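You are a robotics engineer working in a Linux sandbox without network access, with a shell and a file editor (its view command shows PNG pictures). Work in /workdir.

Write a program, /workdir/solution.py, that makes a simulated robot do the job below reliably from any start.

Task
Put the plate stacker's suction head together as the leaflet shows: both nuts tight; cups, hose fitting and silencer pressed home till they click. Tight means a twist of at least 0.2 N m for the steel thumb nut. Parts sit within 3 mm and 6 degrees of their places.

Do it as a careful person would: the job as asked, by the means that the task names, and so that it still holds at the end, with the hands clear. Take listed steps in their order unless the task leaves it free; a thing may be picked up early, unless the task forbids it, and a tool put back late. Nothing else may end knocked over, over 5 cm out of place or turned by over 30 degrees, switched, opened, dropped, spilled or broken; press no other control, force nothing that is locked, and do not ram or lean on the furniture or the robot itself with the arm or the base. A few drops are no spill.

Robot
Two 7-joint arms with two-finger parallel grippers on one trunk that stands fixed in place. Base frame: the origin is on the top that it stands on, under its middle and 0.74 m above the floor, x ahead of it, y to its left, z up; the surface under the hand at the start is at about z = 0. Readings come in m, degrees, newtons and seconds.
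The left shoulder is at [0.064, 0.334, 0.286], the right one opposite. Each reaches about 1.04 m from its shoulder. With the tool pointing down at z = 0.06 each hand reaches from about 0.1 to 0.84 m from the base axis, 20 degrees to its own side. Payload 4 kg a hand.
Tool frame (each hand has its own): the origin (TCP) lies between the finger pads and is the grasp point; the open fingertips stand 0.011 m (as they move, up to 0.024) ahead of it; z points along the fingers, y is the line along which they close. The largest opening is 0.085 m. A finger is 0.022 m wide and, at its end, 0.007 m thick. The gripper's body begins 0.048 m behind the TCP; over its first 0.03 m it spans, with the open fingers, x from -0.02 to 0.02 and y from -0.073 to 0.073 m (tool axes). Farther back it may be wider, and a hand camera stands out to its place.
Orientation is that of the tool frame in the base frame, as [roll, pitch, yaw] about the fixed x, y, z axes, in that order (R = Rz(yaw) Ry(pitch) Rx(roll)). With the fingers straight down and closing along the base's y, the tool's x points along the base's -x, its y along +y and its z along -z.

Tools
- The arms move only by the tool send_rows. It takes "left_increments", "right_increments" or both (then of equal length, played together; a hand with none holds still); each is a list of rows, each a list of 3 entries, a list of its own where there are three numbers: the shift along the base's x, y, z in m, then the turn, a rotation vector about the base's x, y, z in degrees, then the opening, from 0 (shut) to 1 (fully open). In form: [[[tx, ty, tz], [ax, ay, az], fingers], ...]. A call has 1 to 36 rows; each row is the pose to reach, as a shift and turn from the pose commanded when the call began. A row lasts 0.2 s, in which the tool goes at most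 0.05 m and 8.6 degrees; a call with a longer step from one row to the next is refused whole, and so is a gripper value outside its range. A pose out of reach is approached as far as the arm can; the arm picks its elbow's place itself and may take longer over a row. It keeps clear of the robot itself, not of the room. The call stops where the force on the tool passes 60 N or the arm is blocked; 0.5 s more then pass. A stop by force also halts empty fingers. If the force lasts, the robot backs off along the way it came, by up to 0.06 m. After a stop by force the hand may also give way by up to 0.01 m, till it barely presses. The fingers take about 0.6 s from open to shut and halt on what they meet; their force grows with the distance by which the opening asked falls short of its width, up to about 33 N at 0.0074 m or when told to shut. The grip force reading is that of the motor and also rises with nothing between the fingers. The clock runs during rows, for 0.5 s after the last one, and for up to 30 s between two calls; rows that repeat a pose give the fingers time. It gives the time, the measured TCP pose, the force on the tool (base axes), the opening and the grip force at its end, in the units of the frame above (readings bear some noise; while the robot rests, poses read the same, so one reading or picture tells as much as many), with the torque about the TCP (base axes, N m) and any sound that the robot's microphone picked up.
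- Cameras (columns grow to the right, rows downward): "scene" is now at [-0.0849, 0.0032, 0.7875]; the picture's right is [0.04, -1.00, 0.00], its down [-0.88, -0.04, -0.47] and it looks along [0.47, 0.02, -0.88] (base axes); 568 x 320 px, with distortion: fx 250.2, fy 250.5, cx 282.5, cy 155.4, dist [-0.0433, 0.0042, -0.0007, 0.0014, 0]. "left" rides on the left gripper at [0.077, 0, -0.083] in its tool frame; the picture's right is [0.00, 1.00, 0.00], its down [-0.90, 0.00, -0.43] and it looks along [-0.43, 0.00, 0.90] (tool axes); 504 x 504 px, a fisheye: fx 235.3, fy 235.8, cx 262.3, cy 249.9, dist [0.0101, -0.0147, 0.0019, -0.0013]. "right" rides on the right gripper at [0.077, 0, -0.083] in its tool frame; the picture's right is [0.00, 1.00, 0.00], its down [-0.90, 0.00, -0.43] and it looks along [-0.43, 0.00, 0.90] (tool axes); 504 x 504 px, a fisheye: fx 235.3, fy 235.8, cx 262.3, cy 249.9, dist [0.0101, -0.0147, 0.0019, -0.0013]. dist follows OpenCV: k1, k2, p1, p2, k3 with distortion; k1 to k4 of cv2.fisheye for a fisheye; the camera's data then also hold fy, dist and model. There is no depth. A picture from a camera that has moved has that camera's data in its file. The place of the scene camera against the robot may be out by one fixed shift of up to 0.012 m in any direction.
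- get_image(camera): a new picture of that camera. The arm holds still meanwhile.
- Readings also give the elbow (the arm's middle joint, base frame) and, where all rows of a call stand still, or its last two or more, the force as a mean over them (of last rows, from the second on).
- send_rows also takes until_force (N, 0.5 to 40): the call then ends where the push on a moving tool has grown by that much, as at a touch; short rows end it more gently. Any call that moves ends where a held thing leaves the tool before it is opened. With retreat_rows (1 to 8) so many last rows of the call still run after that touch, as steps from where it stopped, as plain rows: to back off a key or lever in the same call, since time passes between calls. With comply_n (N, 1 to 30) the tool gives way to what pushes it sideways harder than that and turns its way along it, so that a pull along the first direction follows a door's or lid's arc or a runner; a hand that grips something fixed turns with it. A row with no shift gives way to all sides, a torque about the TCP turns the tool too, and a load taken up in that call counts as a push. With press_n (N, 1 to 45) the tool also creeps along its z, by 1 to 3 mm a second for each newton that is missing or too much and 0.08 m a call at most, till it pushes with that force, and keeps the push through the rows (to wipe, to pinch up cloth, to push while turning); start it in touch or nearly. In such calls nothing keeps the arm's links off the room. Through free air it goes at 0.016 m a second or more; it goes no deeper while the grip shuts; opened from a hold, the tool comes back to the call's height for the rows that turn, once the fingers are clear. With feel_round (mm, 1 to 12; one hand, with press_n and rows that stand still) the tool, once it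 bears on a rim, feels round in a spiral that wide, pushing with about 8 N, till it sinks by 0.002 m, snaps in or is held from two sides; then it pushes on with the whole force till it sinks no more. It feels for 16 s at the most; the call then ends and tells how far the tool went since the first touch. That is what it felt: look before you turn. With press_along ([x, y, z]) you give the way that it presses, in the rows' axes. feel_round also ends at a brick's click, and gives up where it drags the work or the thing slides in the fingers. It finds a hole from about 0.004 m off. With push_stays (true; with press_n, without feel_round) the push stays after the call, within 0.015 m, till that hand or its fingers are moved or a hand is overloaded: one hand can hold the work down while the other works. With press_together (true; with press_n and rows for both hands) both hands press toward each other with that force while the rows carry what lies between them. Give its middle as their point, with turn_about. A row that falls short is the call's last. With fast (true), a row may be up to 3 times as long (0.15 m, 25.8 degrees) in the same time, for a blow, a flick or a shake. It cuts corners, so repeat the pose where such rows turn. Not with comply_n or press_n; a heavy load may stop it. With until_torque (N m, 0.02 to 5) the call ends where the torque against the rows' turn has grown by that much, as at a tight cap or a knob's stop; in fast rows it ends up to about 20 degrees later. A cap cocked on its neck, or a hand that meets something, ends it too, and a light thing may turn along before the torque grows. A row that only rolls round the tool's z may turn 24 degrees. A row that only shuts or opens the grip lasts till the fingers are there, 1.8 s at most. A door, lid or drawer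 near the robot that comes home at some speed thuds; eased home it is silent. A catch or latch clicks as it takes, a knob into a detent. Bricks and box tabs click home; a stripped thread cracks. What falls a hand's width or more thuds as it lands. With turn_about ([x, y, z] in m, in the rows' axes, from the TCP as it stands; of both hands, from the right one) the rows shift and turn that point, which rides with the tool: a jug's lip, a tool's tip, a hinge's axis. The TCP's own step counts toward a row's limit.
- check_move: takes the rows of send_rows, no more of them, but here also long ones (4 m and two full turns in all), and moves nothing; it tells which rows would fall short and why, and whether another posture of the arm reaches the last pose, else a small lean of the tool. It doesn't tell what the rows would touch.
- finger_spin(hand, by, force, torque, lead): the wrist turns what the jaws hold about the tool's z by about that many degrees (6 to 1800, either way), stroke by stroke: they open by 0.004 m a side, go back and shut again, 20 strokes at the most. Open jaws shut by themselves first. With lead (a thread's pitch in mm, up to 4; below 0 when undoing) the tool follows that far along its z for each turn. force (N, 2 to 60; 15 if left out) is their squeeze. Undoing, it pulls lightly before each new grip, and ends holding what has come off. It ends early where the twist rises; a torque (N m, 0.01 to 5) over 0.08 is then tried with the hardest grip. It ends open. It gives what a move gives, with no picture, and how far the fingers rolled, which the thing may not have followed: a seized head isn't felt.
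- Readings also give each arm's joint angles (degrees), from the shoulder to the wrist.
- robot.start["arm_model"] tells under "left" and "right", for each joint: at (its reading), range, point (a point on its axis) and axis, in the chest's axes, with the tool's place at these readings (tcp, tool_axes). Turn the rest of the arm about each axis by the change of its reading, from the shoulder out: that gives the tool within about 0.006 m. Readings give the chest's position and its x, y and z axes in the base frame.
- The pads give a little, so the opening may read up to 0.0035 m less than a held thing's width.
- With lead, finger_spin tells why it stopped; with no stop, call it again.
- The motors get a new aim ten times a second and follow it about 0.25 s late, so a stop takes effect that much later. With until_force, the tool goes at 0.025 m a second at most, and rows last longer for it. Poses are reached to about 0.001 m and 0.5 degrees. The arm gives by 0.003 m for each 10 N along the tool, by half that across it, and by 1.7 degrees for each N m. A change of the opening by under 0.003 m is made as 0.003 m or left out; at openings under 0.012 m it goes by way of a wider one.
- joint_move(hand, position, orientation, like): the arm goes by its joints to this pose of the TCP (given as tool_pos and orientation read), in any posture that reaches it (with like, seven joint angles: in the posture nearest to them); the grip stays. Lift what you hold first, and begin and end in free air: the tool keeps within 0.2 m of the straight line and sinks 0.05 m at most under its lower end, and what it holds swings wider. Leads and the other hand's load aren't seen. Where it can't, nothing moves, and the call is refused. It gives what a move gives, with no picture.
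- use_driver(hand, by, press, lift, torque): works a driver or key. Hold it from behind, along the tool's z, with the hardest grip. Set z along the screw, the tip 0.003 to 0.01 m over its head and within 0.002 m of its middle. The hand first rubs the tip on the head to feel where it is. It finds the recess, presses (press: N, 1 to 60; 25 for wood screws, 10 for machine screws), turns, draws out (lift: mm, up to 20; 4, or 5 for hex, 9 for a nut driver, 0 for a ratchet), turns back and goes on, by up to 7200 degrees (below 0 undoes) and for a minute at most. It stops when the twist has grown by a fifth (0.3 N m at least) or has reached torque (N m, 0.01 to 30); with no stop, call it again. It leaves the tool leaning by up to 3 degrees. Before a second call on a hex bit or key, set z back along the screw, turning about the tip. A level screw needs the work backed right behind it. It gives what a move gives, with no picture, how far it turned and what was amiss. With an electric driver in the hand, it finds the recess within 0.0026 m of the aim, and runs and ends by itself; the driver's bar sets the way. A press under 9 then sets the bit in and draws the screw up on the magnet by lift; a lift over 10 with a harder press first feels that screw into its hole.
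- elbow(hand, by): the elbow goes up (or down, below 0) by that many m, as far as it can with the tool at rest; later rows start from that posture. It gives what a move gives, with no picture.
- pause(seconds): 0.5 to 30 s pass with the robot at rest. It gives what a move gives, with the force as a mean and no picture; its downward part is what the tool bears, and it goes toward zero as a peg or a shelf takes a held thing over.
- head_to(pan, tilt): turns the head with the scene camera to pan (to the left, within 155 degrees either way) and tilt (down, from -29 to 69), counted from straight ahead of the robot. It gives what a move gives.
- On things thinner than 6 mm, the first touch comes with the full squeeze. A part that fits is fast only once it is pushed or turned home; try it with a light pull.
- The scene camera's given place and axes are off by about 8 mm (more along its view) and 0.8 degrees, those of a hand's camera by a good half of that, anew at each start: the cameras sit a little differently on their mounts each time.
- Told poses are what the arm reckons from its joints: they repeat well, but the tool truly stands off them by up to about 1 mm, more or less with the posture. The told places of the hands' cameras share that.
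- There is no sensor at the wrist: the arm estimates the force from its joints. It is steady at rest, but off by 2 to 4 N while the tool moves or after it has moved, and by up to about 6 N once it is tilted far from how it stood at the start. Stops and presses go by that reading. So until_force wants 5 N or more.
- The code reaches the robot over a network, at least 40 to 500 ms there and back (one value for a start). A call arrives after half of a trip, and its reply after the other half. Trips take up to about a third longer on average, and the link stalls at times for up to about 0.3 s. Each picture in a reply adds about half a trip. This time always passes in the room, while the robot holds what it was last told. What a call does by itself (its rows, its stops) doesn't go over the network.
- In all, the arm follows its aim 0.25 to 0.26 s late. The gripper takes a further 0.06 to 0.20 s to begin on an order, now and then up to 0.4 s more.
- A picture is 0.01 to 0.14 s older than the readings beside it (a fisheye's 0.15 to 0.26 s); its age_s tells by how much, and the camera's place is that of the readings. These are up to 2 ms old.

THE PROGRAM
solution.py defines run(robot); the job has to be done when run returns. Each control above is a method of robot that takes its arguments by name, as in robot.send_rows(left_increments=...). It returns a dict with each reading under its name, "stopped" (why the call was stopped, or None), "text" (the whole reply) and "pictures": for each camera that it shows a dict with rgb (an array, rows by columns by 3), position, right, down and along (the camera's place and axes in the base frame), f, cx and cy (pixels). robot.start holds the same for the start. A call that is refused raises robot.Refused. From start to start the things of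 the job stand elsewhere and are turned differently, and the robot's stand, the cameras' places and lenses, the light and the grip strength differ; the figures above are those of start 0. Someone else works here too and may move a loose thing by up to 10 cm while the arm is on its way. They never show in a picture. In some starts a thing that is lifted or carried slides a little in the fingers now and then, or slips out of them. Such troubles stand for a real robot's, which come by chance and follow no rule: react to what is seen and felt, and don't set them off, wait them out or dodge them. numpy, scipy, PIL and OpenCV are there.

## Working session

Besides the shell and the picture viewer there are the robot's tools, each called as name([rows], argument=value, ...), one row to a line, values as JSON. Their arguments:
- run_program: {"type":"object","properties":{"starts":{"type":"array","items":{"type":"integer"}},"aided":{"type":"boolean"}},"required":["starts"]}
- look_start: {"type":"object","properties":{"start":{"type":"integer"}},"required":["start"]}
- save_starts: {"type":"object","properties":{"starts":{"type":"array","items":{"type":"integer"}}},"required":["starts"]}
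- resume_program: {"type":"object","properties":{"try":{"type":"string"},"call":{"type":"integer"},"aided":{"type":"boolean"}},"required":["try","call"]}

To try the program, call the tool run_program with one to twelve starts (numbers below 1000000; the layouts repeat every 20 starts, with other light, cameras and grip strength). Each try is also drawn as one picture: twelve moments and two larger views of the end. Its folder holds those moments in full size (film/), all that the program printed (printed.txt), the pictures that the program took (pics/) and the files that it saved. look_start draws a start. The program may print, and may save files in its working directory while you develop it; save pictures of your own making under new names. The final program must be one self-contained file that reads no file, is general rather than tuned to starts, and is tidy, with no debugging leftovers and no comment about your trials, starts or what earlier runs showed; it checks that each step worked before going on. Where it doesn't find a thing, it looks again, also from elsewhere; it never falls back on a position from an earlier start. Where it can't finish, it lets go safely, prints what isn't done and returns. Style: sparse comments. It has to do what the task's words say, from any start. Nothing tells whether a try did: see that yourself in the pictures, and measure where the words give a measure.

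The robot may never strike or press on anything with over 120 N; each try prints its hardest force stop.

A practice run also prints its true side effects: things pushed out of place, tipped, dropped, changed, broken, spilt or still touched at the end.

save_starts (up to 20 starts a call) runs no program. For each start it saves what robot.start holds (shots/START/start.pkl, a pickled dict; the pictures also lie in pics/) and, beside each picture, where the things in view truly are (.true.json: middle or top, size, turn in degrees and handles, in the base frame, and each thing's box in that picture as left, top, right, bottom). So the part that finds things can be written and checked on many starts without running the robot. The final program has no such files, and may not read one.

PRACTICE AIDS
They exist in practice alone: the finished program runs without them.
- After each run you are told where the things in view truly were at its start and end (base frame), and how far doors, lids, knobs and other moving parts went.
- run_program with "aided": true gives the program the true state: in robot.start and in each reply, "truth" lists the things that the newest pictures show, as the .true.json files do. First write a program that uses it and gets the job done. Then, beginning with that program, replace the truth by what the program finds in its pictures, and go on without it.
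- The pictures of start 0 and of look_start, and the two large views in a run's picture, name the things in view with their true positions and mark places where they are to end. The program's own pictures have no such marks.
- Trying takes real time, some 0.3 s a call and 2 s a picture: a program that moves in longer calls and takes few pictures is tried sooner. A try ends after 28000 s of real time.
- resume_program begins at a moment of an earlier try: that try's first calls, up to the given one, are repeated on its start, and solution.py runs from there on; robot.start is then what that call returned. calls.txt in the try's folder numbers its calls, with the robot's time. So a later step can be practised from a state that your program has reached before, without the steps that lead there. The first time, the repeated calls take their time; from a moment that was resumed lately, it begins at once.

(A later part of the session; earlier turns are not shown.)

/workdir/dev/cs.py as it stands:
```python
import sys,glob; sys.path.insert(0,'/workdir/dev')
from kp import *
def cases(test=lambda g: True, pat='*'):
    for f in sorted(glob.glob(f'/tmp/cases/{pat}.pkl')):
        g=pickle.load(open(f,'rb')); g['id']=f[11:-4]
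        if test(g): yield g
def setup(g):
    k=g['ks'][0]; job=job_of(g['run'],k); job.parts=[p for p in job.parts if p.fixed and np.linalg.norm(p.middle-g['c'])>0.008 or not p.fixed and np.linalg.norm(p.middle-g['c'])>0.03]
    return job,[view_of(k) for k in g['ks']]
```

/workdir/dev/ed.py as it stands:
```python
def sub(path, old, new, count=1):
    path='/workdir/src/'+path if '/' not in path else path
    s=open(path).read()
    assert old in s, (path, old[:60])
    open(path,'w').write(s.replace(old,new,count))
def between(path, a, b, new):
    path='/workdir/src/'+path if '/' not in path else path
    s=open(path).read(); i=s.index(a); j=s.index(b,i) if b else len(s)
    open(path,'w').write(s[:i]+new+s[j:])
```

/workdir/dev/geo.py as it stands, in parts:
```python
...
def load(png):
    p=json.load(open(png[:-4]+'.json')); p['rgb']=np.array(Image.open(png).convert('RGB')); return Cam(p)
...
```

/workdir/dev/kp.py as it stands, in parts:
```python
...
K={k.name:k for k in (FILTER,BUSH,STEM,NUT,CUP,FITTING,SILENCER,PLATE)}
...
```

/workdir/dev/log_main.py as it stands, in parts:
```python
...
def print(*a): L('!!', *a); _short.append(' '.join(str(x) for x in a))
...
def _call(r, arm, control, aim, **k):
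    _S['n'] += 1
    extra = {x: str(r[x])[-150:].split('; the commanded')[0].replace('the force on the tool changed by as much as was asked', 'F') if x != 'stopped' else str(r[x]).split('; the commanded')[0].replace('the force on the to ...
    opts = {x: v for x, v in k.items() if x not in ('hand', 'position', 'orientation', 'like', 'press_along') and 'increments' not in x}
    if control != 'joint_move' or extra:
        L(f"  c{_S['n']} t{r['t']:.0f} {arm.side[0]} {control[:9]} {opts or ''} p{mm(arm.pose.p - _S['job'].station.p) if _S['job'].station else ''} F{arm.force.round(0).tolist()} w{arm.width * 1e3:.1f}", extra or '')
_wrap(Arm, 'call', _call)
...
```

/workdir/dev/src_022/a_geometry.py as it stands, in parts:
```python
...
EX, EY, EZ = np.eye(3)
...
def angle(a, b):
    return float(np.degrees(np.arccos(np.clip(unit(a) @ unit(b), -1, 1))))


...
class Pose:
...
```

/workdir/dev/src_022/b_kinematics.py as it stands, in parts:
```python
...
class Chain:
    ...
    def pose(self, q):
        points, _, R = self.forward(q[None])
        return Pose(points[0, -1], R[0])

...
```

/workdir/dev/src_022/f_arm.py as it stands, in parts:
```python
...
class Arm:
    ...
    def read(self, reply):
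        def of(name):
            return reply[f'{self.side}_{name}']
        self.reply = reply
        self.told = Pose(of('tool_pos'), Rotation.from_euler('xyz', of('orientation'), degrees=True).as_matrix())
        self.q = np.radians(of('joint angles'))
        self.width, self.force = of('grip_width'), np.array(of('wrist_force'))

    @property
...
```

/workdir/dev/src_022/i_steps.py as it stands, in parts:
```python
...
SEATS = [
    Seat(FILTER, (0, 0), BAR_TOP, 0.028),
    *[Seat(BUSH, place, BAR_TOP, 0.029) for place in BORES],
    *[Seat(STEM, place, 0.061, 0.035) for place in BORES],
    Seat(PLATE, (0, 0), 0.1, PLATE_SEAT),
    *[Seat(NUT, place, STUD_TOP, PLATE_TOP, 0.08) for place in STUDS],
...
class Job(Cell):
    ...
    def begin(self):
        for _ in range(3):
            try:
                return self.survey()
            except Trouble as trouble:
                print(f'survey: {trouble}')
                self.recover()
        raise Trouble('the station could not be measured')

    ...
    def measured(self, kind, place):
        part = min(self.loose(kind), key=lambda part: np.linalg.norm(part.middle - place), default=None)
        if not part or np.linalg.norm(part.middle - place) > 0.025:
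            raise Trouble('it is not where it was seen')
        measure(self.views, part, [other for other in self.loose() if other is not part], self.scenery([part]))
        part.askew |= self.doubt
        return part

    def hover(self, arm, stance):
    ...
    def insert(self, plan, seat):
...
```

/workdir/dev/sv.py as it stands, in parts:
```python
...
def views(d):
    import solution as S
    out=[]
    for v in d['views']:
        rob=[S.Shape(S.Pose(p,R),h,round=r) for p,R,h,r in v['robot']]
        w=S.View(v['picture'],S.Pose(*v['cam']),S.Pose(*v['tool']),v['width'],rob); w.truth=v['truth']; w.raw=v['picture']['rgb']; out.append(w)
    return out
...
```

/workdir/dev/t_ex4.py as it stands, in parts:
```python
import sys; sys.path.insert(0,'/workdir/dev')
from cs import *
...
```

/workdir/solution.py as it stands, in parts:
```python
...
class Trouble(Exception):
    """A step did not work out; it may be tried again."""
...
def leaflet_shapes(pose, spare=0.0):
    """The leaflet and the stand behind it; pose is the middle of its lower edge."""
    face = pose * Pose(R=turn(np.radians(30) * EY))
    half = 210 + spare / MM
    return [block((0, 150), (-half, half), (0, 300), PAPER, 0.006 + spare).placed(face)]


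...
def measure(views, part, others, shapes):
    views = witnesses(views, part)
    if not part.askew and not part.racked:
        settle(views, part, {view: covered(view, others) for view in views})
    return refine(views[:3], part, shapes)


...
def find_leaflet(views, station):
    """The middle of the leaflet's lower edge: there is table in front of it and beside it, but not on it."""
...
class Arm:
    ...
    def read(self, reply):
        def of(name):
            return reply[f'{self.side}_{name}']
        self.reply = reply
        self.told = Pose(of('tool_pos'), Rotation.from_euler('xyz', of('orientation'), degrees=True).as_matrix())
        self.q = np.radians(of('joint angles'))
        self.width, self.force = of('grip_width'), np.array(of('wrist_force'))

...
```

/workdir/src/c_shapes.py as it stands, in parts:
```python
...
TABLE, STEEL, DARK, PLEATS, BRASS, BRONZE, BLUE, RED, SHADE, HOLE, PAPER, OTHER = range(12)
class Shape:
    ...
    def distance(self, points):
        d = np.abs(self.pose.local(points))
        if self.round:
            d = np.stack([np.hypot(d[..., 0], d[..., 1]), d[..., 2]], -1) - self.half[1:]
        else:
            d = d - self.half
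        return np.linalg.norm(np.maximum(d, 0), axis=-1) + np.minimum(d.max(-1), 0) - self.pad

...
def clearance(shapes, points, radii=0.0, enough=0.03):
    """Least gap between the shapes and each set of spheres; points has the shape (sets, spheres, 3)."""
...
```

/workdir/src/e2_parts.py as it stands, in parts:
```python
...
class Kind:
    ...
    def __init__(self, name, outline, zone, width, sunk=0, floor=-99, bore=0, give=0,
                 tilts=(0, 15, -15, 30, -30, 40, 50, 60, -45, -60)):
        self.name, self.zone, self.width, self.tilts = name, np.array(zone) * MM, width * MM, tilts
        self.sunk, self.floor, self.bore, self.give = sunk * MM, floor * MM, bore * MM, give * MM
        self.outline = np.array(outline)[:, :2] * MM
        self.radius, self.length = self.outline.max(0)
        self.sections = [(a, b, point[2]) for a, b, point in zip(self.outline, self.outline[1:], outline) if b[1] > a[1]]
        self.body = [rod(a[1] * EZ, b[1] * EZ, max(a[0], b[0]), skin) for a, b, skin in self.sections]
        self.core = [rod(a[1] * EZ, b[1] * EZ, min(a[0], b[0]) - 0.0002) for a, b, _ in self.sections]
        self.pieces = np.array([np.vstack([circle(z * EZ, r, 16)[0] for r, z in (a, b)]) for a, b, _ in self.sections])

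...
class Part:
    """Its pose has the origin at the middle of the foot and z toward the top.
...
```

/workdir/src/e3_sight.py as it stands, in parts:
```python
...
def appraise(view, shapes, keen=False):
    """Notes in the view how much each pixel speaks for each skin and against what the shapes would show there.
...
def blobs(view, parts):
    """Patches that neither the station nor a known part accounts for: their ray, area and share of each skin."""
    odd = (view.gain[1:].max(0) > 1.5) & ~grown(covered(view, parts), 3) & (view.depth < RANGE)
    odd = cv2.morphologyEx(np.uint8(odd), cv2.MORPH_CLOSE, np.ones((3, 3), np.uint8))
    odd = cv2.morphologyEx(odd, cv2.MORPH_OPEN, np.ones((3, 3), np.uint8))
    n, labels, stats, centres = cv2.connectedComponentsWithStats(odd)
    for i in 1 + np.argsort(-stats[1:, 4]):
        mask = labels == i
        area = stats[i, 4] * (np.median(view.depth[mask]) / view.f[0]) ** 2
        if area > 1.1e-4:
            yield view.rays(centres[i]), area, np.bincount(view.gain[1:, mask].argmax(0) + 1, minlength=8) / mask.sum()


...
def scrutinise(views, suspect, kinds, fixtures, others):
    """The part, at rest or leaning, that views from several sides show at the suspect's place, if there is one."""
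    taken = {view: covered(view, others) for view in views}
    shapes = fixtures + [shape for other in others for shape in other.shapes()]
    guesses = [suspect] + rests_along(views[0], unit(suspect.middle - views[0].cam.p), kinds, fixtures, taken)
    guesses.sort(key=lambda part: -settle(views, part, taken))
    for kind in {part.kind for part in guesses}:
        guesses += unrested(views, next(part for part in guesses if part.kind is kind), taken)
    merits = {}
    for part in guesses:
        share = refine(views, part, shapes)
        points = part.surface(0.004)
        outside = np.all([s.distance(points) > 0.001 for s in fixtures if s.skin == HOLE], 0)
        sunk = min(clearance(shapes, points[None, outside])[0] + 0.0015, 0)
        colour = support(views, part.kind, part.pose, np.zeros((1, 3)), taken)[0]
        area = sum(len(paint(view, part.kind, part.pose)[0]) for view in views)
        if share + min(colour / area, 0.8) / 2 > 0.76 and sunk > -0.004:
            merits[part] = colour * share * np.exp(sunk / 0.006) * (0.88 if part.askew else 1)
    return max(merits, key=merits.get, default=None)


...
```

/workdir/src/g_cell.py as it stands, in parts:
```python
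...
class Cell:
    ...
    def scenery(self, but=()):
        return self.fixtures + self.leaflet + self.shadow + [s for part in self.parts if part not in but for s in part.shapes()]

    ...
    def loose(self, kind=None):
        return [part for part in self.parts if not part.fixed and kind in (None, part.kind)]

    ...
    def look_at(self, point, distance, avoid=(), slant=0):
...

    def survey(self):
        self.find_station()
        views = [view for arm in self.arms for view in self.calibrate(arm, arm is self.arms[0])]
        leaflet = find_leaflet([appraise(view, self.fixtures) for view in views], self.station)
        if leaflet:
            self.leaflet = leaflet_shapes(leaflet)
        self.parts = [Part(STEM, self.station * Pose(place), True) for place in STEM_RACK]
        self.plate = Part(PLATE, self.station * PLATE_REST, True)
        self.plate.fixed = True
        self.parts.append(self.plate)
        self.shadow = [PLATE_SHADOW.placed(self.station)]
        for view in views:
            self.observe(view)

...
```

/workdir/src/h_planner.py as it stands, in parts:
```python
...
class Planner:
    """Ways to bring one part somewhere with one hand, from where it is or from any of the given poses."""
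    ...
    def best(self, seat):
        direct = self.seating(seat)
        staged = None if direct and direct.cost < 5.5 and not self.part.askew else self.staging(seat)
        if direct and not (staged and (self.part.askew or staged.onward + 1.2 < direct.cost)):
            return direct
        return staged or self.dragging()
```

View /tmp/m.png

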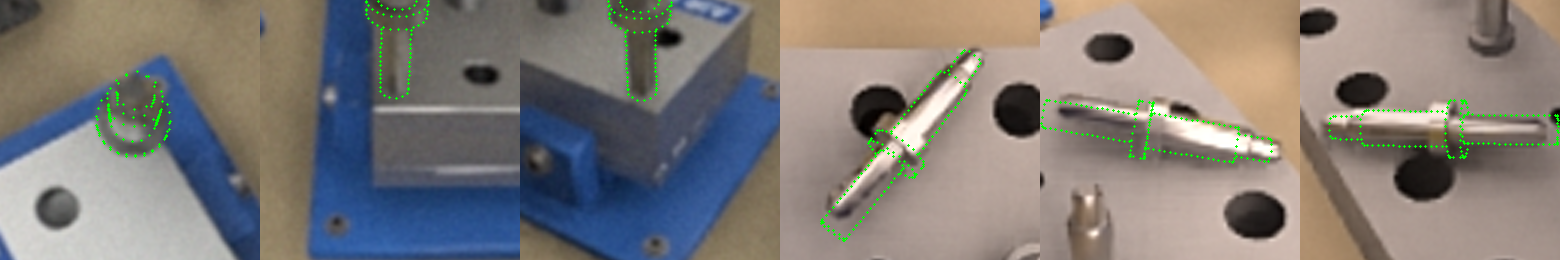

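```bash
cd /workdir && cat > /tmp/e.py <<'E'
import sys; sys.path.insert(0,'/workdir/dev')
from ed import *
sub('e3_sight.py',"""        outside = np.all([s.distance(points) > 0.001 for s in fixtures if s.skin == HOLE], 0)
        sunk = min(clearance(shapes, points[None, outside])[0] + 0.0015, 0)
""","""        gaps = [clearance(shapes, points[:, None])] + [-s.distance(points) for s in fixtures if s.skin == HOLE]
        sunk = min(np.max(gaps, 0).min() + 0.0015, 0)
""")
E
python /tmp/e.py; ./build.sh; cat > dev/t_ex6.py <<'E'
import sys; sys.path.insert(0,'/workdir/dev')
from cs import *
for id in sys.argv[1:]:
    g=pickle.load(open(f'/tmp/cases/{id}.pkl','rb')); kind=K[g['name']]; job,views=setup(g)
    fx=job.scenery(job.loose()); others=job.loose(); views=views[:3]
    for v in views: appraise(v,fx,True)
    s=Part(kind,Pose(g['c']+(0.002,-0.002,0)-kind.length/2*EZ)); p=scrutinise(views,s,[kind],fx,others)
    print(id,g['name'],g['tilt'],p and (round(angle(p.pose.axis,EZ)),np.round((p.middle-g['c'])*1e3,1),p.askew))
    if p:
        job.parts.append(p); seat=next(s for s in SEATS if s.kind is kind); pl=Planner(job,p).best(seat); print('   plan',pl and (pl.aim,round(pl.cost,1)))
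E
python dev/t_ex6.py 022_030 022_031 022_055 021_026 021_086; python dev/t_ex4.py 022_030 022_031 >/dev/null
```

```text
022_030 dust filter 68 (67, array([ 0.4,  0.1, -1.2]), True)
   plan ('stage', np.float64(1.9))
022_031 dust filter 68 None
022_055 guide bush 69 (69, array([-0.3,  0.3,  0.7]), True)
   plan ('stage', np.float64(2.1))
021_026 plunger stem 45 (114, array([-0.4,  7.1, -9.6]), True)
   plan ('stage', np.float64(1.3))
021_086 guide bush 60 (82, array([ 0.7, -2.1, -3.3]), False)
   plan ('stage', np.float64(2.1))
```

View /tmp/m.png

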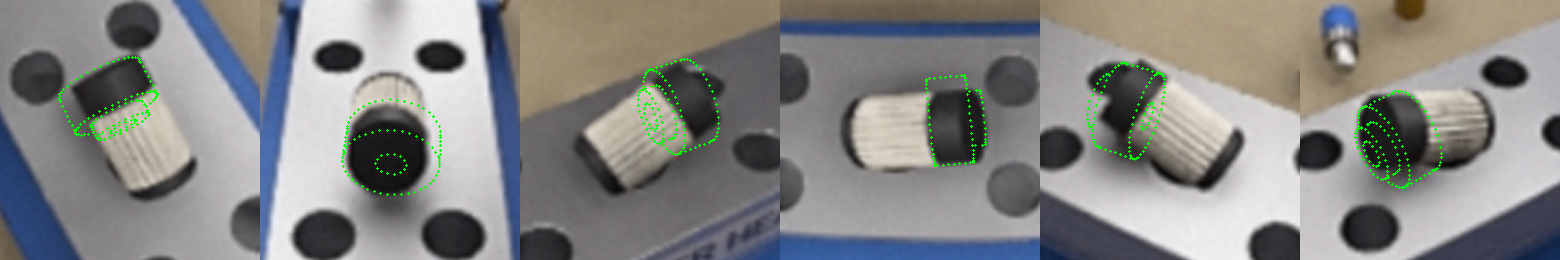

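```bash
cd /workdir && grep -l Traceback runs/0[12]*/log.txt | head; python - <<'E'
import glob,re,collections,numpy as np
D=collections.defaultdict(list)
for f in glob.glob('/workdir/runs/02[012]_*/log.txt'):
    for l in open(f):
        m=re.match(r'   measured ([a-z ]+) (\[.*?\]) tilt (\d+) share ([\d.]+) (askew)? *(truth-belief (\[.*?\]))?',l)
        if m:
            e=np.linalg.norm(eval(m[7])) if m[7] else -1
            D[m[1]].append((float(m[4]),round(e,1),int(m[3]),f.split('/')[-2],m[2]))
for k,v in D.items():
    v.sort(); print(k,len(v),np.percentile([x[0] for x in v],[5,25,50]).round(2))
    for x in v[:7]: print('    ',x)
E
```

```text
dust filter 76 [0.72 0.75 0.79]
     (0.56, np.float64(1.1), 0, '020_start19', '[-94.9, -465.2, 19.1]')
     (0.62, np.float64(0.5), 0, '021_start10', '[195.4, -143.0, 18.7]')
     (0.7, np.float64(1.0), 90, '021_start9', '[150.7, 51.1, 10.1]')
     (0.71, np.float64(0.7), 90, '022_start115', '[152.2, 48.9, 9.5]')
     (0.72, np.float64(0.4), 90, '021_start11', '[125.1, -101.2, 10.3]')
     (0.72, np.float64(1.0), 90, '021_start2', '[-88.8, -232.3, 10.0]')
     (0.73, np.float64(0.5), 90, '021_start15', '[153.1, 23.3, 10.0]')
guide bush 221 [0.75 0.81 0.84]
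     (0.53, np.float64(2.2), 82, '022_start105', '[10.6, 32.3, 61.0]')
     (0.64, np.float64(0.5), 83, '020_start11', '[68.7, 39.8, 8.9]')
     (0.65, np.float64(0.6), 83, '021_start11', '[68.8, 40.0, 9.4]')
     (0.67, np.float64(1.7), 82, '021_start1', '[79.6, 91.3, 8.8]')
     (0.68, np.float64(0.3), 0, '022_start103', '[47.7, 123.8, 23.9]')
     (0.68, np.float64(1.5), 83, '021_start1', '[79.7, 91.1, 9.0]')
     (0.7, np.float64(0.6), 82, '022_start111', '[68.6, 39.6, 9.3]')
plunger stem 259 [0.34 0.55 0.66]
     (0.0, np.float64(253.5), 96, '020_start11', '[124.9, 257.0, 7.7]')
     (0.07, np.float64(227.4), 97, '021_start18', '[16.1, 260.4, 39.8]')
     (0.08, np.float64(245.4), 96, '020_start11', '[136.0, 241.7, 7.7]')
     (0.1, np.float64(211.8), 80, '020_start11', '[139.0, 198.8, 9.3]')
     (0.12, np.float64(217.4), 103, '020_start11', '[134.0, 210.0, 11.0]')
     (0.17, np.float64(233.1), 96, '021_start18', '[21.2, 266.1, 39.6]')
     (0.17, np.float64(293.5), 96, '020_start11', '[128.2, 302.7, 19.5]')
keeper plate 55 [0.51 0.68 0.92]
     (0.47, np.float64(3.9), 0, '021_start2', '[90.0, 80.1, 4.2]')
     (0.48, np.float64(11.7), 0, '021_start13', '[85.5, 198.4, 3.6]')
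     (0.5, np.float64(4.1), 0, '021_start2', '[89.3, 81.0, 3.9]')
     (0.51, np.float64(3.9), 1, '021_start2', '[89.1, 80.9, 4.1]')
     (0.51, np.float64(4.3), 0, '021_start2', '[89.3, 80.5, 3.7]')
     (0.54, np.float64(1.6), 2, '021_start13', '[87.4, 199.2, 15.3]')
     (0.54, np.float64(2.1), 1, '021_start13', '[87.7, 199.7, 15.0]')
thumb nut 168 [0.42 0.76 0.84]
     (0.26, np.float64(7.2), 0, '020_start7', '[192.6, 116.8, 7.8]')
     (0.33, np.float64(235.3), 90, '020_start12', '[75.4, -385.5, 12.9]')
     (0.34, np.float64(3.7), 91, '020_start7', '[188.3, 120.6, 13.0]')
     (0.34, np.float64(4.2), 87, '020_start7', '[197.3, 114.7, 11.9]')
     (0.34, np.float64(5.8), 0, '020_start7', '[191.3, 117.9, 7.9]')
     (0.35, np.float64(232.3), 90, '020_start12', '[74.6, -381.9, 12.7]')
     (0.36, np.float64(6.0), 0, '021_start7', '[124.9, 120.8, 7.7]')
suction cup 235 [0.49 0.54 0.57]
     (0.37, np.float64(0.4), 0, '021_start13', '[124.4, 124.6, 10.9]')
     (0.41, np.float64(0.5), 0, '022_start107', '[-41.8, -259.2, 30.8]')
     (0.43, np.float64(1.2), 0, '021_start1', '[-149.7, 224.6, 10.9]')
     (0.44, np.float64(1.2), 0, '021_start5', '[-42.7, -300.8, 30.7]')
     (0.45, np.float64(0.4), 0, '021_start15', '[126.2, 25.5, 10.8]')
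     (0.46, np.float64(0.3), 0, '021_start9', '[150.1, 99.9, 10.8]')
     (0.46, np.float64(0.6), 0, '020_start18', '[-42.1, -216.6, 31.0]')
hose fitting 73 [0.67 0.72 0.76]
     (0.64, -1, 90, '020_start1', '[-83.9, 8.1, 7.9]')
     (0.65, -1, 90, '021_start5', '[-119.3, -107.3, 8.1]')
     (0.65, -1, 90, '022_start112', '[72.0, -383.5, 8.4]')
     (0.66, -1, 90, '022_start100', '[107.4, -82.9, 8.4]')
     (0.67, -1, 90, '020_start5', '[-119.0, -107.5, 8.4]')
     (0.67, -1, 92, '020_start18', '[61.8, -13.3, 8.5]')
     (0.67, np.float64(0.8), 180, '022_start119', '[124.7, 71.1, 18.8]')
silencer 68 [0.58 0.65 0.69]
     (0.53, -1, 0, '022_start111', '[0.7, -118.3, 71.5]')
     (0.54, -1, 90, '020_start1', '[100.7, -3.7, 8.4]')
     (0.58, -1, 90, '020_start2', '[122.0, -199.7, 8.6]')
     (0.58, -1, 90, '021_start1', '[100.6, -3.6, 8.5]')
     (0.58, -1, 90, '022_start100', '[174.2, 16.1, 9.0]')
     (0.59, -1, 89, '022_start100', '[170.9, 23.5, 9.0]')
     (0.61, -1, 90, '021_start9', '[52.4, -475.7, 8.5]')
```

```bash
cd /workdir && python - <<'E'
import glob,re,collections,numpy as np
v=[]
for f in glob.glob('/workdir/runs/02[012]_*/log.txt'):
    for l in open(f):
        m=re.match(r'   measured (plunger stem) (\[.*?\]) tilt (\d+) share ([\d.]+) (askew)? *(truth-belief (\[.*?\]))?',l)
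        if m and m[7]:
            v.append((float(m[4]),round(float(np.linalg.norm(eval(m[7]))),1),int(m[3]),f.split('/')[-2],m[2]))
v.sort()
print('true:'); [print(x) for x in [x for x in v if x[1]<4][:10]]
print('false:',[x[0] for x in v if x[1]>10])
E
```

```text
true:
(0.34, 2.3, 0, '022_start104', '[1.8, 343.2, 38.5]')
(0.39, 1.9, 0, '021_start10', '[2.3, 343.1, 38.5]')
(0.43, 1.9, 0, '022_start112', '[2.5, 343.0, 38.4]')
(0.45, 0.5, 0, '020_start12', '[3.6, 258.5, 38.5]')
(0.45, 1.8, 1, '020_start14', '[1.6, 301.3, 38.6]')
(0.46, 1.6, 0, '022_start112', '[2.7, 258.7, 38.8]')
(0.46, 1.7, 1, '020_start11', '[2.5, 300.9, 38.6]')
(0.47, 1.6, 97, '021_start1', '[118.9, 51.8, 7.0]')
(0.47, 1.7, 0, '020_start14', '[1.9, 343.2, 38.3]')
(0.48, 1.4, 0, '021_start2', '[2.9, 343.1, 38.6]')
false: [0.0, 0.07, 0.08, 0.1, 0.12, 0.17, 0.17, 0.29, 0.31, 0.32, 0.32, 0.33, 0.33, 0.34, 0.34, 0.35, 0.36, 0.36, 0.36, 0.37, 0.37, 0.37, 0.37, 0.38, 0.38, 0.39, 0.41, 0.41, 0.42, 0.42, 0.43, 0.43, 0.44, 0.44, 0.45, 0.47, 0.47, 0.48, 0.5, 0.5, 0.5, 0.52]
```

```bash
cd /workdir && cat > /tmp/e.py <<'E'
import sys; sys.path.insert(0,'/workdir/dev')
from ed import *
sub('i_steps.py',"""        part = min(self.loose(kind), key=lambda part: np.linalg.norm(part.middle - place), default=None)
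        if not part or np.linalg.norm(part.middle - place) > 0.025:
            raise Trouble('it is not where it was seen')
        measure(self.views, part, [other for other in self.loose() if other is not part], self.scenery([part]))
""","""        part = min(self.loose(kind), key=lambda part: np.linalg.norm(part.middle - place), default=None)
        if not part or np.linalg.norm(part.middle - place) > 0.025:
            raise Trouble('it is not where it was seen')
        if measure(self.views, part, [other for other in self.loose() if other is not part], self.scenery([part])) < 0.25:
            self.parts.remove(part)
            raise Trouble('it does not show from close by')
""")
sub('g_cell.py',"""        leaflet = find_leaflet([appraise(view, self.fixtures) for view in views], self.station)
        if leaflet:
            self.leaflet = leaflet_shapes(leaflet)
""","""        self.locate_leaflet(views)
""")
sub('g_cell.py',"""    def survey(self):
""","""    def locate_leaflet(self, views):
        \"\"\"Till the leaflet's stand is found, the arms keep out of all the room behind the fixture.\"\"\"
        for y in (0.15, -0.15, 0.0):
            leaflet = find_leaflet([appraise(view, self.fixtures) for view in views], self.station)
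            if leaflet:
                self.leaflet = leaflet_shapes(leaflet)
                return
            views = views + list(filter(None, [self.look_at(self.station((0.15, y, 0)), 0.3)]))

    def survey(self):
        \"\"\"Measures the station and lists the parts. Those that belong in a rack are confirmed before they are taken.\"\"\"
""")
sub('i_steps.py',"""    except Trouble as trouble:
        print(f'Stopped: {trouble}.')""","""    except Exception as trouble:
        print(f'Stopped: {trouble}.')""")
E
python /tmp/e.py; ./build.sh; python - <<'E'
import ast,re,collections
src=open('/workdir/solution.py').read(); t=ast.parse(src)
words=collections.Counter(re.findall(r'[A-Za-z_]\w*',src))
defs=set()
for n in ast.walk(t):
    if isinstance(n,(ast.FunctionDef,ast.ClassDef)): defs.add(n.name)
    if isinstance(n,ast.Name) and isinstance(n.ctx,ast.Store): defs.add(n.id)
    if isinstance(n,ast.Attribute) and isinstance(n.ctx,ast.Store): defs.add(n.attr)
print([d for d in defs if words[d]<2])
loads={n.attr for n in ast.walk(t) if isinstance(n,ast.Attribute) and isinstance(n.ctx,ast.Load)}
print({n.attr for n in ast.walk(t) if isinstance(n,ast.Attribute) and isinstance(n.ctx,ast.Store)}-loads)
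for f in ast.walk(t):
    if isinstance(f,ast.FunctionDef):
        used={n.id for n in ast.walk(f) if isinstance(n,ast.Name) and isinstance(n.ctx,ast.Load)}
        st={n.id for n in ast.walk(f) if isinstance(n,ast.Name) and isinstance(n.ctx,ast.Store)}|{a.arg for a in f.args.args}
        if st-used-{'_','self'}: print(f.name,st-used-{'_','self'})
print(sorted(len(l) for l in src.split('\n'))[-12:], len(src))
E
cat src/b_kinematics.py; python -m pyflakes solution.py 2>&1 | head
```

```text
['__call__', '__mul__']
{'force', 'radius'}
blobs {'n'}
[128, 128, 128, 129, 130, 132, 133, 133, 134, 134, 135, 140] 102421


# ---------------------------------------------------------------- kinematics

def spin(k, a):
    """Rotations by the angles a about axis k (1 is y, 2 is z)."""
    i, j = (k + 1) % 3, (k + 2) % 3
    R = np.zeros(np.shape(a) + (3, 3))
    R[..., k, k] = 1
    R[..., i, i] = R[..., j, j] = np.cos(a)
    R[..., j, i] = np.sin(a)
    R[..., i, j] = -np.sin(a)
    return R


def wrap(a):
    return (a + np.pi) % (2 * np.pi) - np.pi


class Chain:
    """A shoulder-elbow-wrist arm whose joints turn about z, y, z, y, z, y, z when it stands upright."""
    AXES = (2, 1, 2, 1, 2, 1, 2)

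    def __init__(self, model, chest):
        points = np.array(model['point'] + [model['tcp']])
        R, self.links, self.signs = np.eye(3), [], []
        for i, k in enumerate(self.AXES):
            axis = unit(model['axis'][i])
            self.signs.append(np.sign((R @ axis)[k]))
            R = R @ turn(-np.radians(model['at'][i]) * axis)
            self.links.append(R @ (points[i + 1] - points[i]))
        self.signs = np.array(self.signs)
        self.tool = np.diag(np.sign(np.diag(R @ np.array(model['tool_axes']).T)))
        self.foot = points[0] + chest
        self.low, self.high = np.radians(model['range']).T

    def forward(self, q):
        """Joint points with the TCP last, joint axes and tool axes for joint angles of shape (n, 7)."""
        R, points, axes = np.eye(3), [np.tile(self.foot, (len(q), 1))], []
        for i, k in enumerate(self.AXES):
            R = R @ spin(k, self.signs[i] * q[:, i])
            axes.append(R[:, :, k] * self.signs[i])
            points.append(points[-1] + R @ self.links[i])
        return np.stack(points, 1), np.stack(axes, 1), R @ self.tool

    def pose(self, q):
        points, _, R = self.forward(q[None])
        return Pose(points[0, -1], R[0])

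    def track(self, q, p, R, steps=4):
        """Least joint motion from q to the poses (p, R); also tells which were reached."""
        for _ in range(steps):
            points, axes, now = self.forward(q)
            miss = np.concatenate([p - points[:, -1], rotvec(R @ now.transpose(0, 2, 1))], 1)
            J = np.concatenate([np.cross(axes, points[:, -1:] - points[:, :-1]), axes], 2)
            dq = (J @ np.linalg.solve(J.transpose(0, 2, 1) @ J + 1e-5 * np.eye(6), miss[..., None]))[..., 0]
            q = q + np.clip(dq, -0.3, 0.3)
        return q, np.abs(miss).max(1) < 1e-3

    def postures(self, p, R, swivels):
        """Joint angles of shape (poses, variants, 7) for a set of upper-arm rolls and both wrist flips."""
        upper, fore, hand = (sum(link[2] for link in self.links[i:i + 2]) for i in (1, 3, 5))
        reach = p - R[:, :, 2] * hand - self.foot - self.links[0][2] * EZ
        bend = np.arccos(np.clip(((reach ** 2).sum(1) - upper ** 2 - fore ** 2) / (2 * upper * fore), -1, 1))
        found = []
        for roll in np.radians(swivels):
            vx, vy = fore * np.sin(bend) * np.cos(roll), fore * np.sin(bend) * np.sin(roll)
            out = np.sqrt(np.maximum(reach[:, 0] ** 2 + reach[:, 1] ** 2 - vy ** 2, 1e-6))
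            lean = np.arctan2(out, reach[:, 2]) - np.arctan2(vx, upper + fore * np.cos(bend))
            pan = np.arctan2(reach[:, 1], reach[:, 0]) - np.arctan2(vy, out)
            W = (spin(2, pan) @ spin(1, lean) @ spin(2, roll) @ spin(1, bend)).transpose(0, 2, 1) @ R @ self.tool
            for s in (1, -1):
                wrist = [np.arctan2(s * W[:, 1, 2], s * W[:, 0, 2]), s * np.arccos(np.clip(W[:, 2, 2], -1, 1)),
                         np.arctan2(s * W[:, 2, 1], -s * W[:, 2, 0])]
                found.append(np.column_stack([pan, lean, np.full(len(p), roll), bend] + wrist) * self.signs)
        q = np.stack(found, 1)
        n = q.shape[1]
        q, reached = self.track(q.reshape(-1, 7), np.repeat(p, n, 0), np.repeat(R, n, 0))
        return wrap(q).reshape(-1, n, 7), reached.reshape(-1, n)

    def margins(self, q):
        return np.degrees(np.minimum(q - self.low, self.high - q))
python3.13: No module named pyflakes
```

```bash
cd /workdir && cat > /tmp/e.py <<'E'
import sys; sys.path.insert(0,'/workdir/dev')
from ed import *
sub('f_arm.py',"        self.width, self.force = of('grip_width'), np.array(of('wrist_force'))\n","        self.width = of('grip_width')\n")
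sub('e2_parts.py',"self.radius, self.length = self.outline.max(0)","self.length = self.outline[-1, 1]")
sub('e3_sight.py',"    n, labels, stats, centres = cv2","    _, labels, stats, centres = cv2")
sub('/workdir/dev/log_main.py',"arm.force.round(0).tolist()","np.round(r[arm.side + '_wrist_force']).tolist()")
E
python /tmp/e.py; ./build.sh dev/log_main.py; cp -r src dev/src_023; awk 'length>125' solution.py | head -30
```

```text
            v = v - np.linalg.solve((J.T * weight) @ J + np.diag(spread ** -2), (J.T * weight) @ r + (v - prior) / spread ** 2)
        return Pose(bar.p + v[6:9], turn(v[9] * EZ) @ bar.R), views[i].tool.shifted(v[10 + 3 * i:13 + 3 * i]) * mount.nudged(v)
                grasp.cost = ((tilt / 50) ** 2 * (1 if tilt > 0 else 1.6) + abs(tilt) / 50 + grasp.short / 0.008 + abs(x) / 20
        for tilt, height in itertools.product((0, 30, 45, 60, 75, 90, 105, 120, 135, 150, -30, -60, -90, -120, -150), heights[3::4]):
            choices.append([Grasp(tool_at(R, self.length / 2, self.length, 0, depth), self.length, 1.2) for depth in range(8, 1, -1)])
MAY_SHOW = [(TABLE, SHADE, 1), (STEEL, SHADE, 1), (STEEL, DARK, 0.6), (STEEL, PLEATS, 0.5), (DARK, STEEL, 0.3), (PLEATS, SHADE, 0.5),
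              RED: [RED, BRONZE, DARK], HOLE: [STEEL, DARK, BLUE, PLEATS, TABLE], PAPER: list(range(SHADE)), OTHER: list(range(SHADE))}
    odds = np.array([sum(weight / np.prod(spread) * np.exp(-0.5 * (((colour - np.float32(mean)) / np.float32(spread)) ** 2).sum(-1))
        poses = [part.moved(np.r_[0, 0, 0, 0, 0, np.radians(yaw) * (0.3 if part.kind is PLATE else 1)]) for yaw in yaws[:1 if level else 3]]
        return self.fixtures + self.leaflet + self.shadow + [s for part in self.parts if part not in but for s in part.shapes()]
        """A posture from which the camera sees the point well, at that slant and from another side than the places to avoid."""
            poses = [self.station * Pose((0, y * side + dy, z), attitude(yaw * s, tilt)) for s in (1, -1) for dy in (0, -0.05 * side)]
        """The parts of a kind. When those listed run out, the table is searched from near outward, and again from other sides."""
        spots = self.station(np.array(list(itertools.product((-0.3, -0.14, 0.0, 0.15, 0.3), np.linspace(-0.5, 0.5, 6), [0]))))
            while fresh := [part for part in self.loose(kind) if all(np.linalg.norm(part.middle - p) > 0.015 for p in offered)]:
        """The cheapest way to one of the goal poses, coming down from rise above it. A few of each list of grasps are tried."""
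                onward = there.seating(seat) or rests is lying and there.setting_down([rest.shifted(spot) for rest in upright])
        shapes = [s for s in self.shapes if top_of(s) > points[:, 2].min() + 0.003] + [arm.column() for arm in self.cell.arms]
                return Plan('drag', arm, grasp, pick, Stance(self.part.pose.shifted(shift), pick.tool.shifted(shift), 0.0, 0.0))
        """Lowers the held part; where it bears early it is lifted and tried a little aside. Returns what is left of the way."""
            place[2] = max(PLATE_TOP + 0.0055 + fingertip(NUT.width), place[2] - abs(reply['fingers rolled']) / 360 * PITCH * MM)
NAMES = {'hose fitting': FITTING, 'dust filter': FILTER, 'guide bush': BUSH, 'plunger stem': STEM, 'steel thumb nut': NUT, 'suction cup': CUP, 'keeper plate': PLATE, 'silencer': SILENCER}
    extra = {x: str(r[x])[-150:].split('; the commanded')[0].replace('the force on the tool changed by as much as was asked', 'F') if x != 'stopped' else str(r[x]).split('; the commanded')[0].replace('the force on the tool changed by as much as was asked', 'F')[:200] for x in r if not x.startswith(('stops so', 'stopped ', 'left_', 'right_', 'chest', 'head')) and x not in ('pictures', 'truth', 'text', 't') and 'joints allow' not in x and r[x]}
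    opts = {x: v for x, v in k.items() if x not in ('hand', 'position', 'orientation', 'like', 'press_along') and 'increments' not in x}
        L(f"  c{_S['n']} t{r['t']:.0f} {arm.side[0]} {control[:9]} {opts or ''} p{mm(arm.pose.p - _S['job'].station.p) if _S['job'].station else ''} F{np.round(r[arm.side + '_wrist_force']).tolist()} w{arm.width * 1e3:.1f}", extra or '')
        L('  refused', arm.side, str(e)[:230], np.degrees(arm.q).round().tolist(), np.round(k.get('like', [])).tolist()); raise
    _S['keep'].append(dict(picture=_S['picture'], truth=_S['truth'], pic=_S['pics'], cam=(v.cam.p, v.cam.R), tool=(v.tool.p, v.tool.R), width=v.width,
        robot=[(s.pose.p, s.pose.R, s.half, s.round) for s in v.robot], held=arm.held and (arm.held.kind.name, arm.held.pose.p, arm.held.pose.R),
        station=job.station and (job.station.p, job.station.R), seat=_S.get('seat'), leaflet=[(s.pose.p, s.pose.R, s.half) for s in job.leaflet], mishaps=len(job.failed), n=_S['n'], parts=[(p.kind.name, p.pose.p, p.pose.R, p.fixed) for p in job.parts]))
_wrap(globals(), 'measure', lambda r, views, part, *a: L('   measured', part.kind.name, mm(part.middle - _S['job'].station.p), 'tilt', round(angle(part.pose.axis, EZ)), 'share', round(r, 2), 'askew' * bool(part.askew), _near(part.kind, part.middle)))
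```

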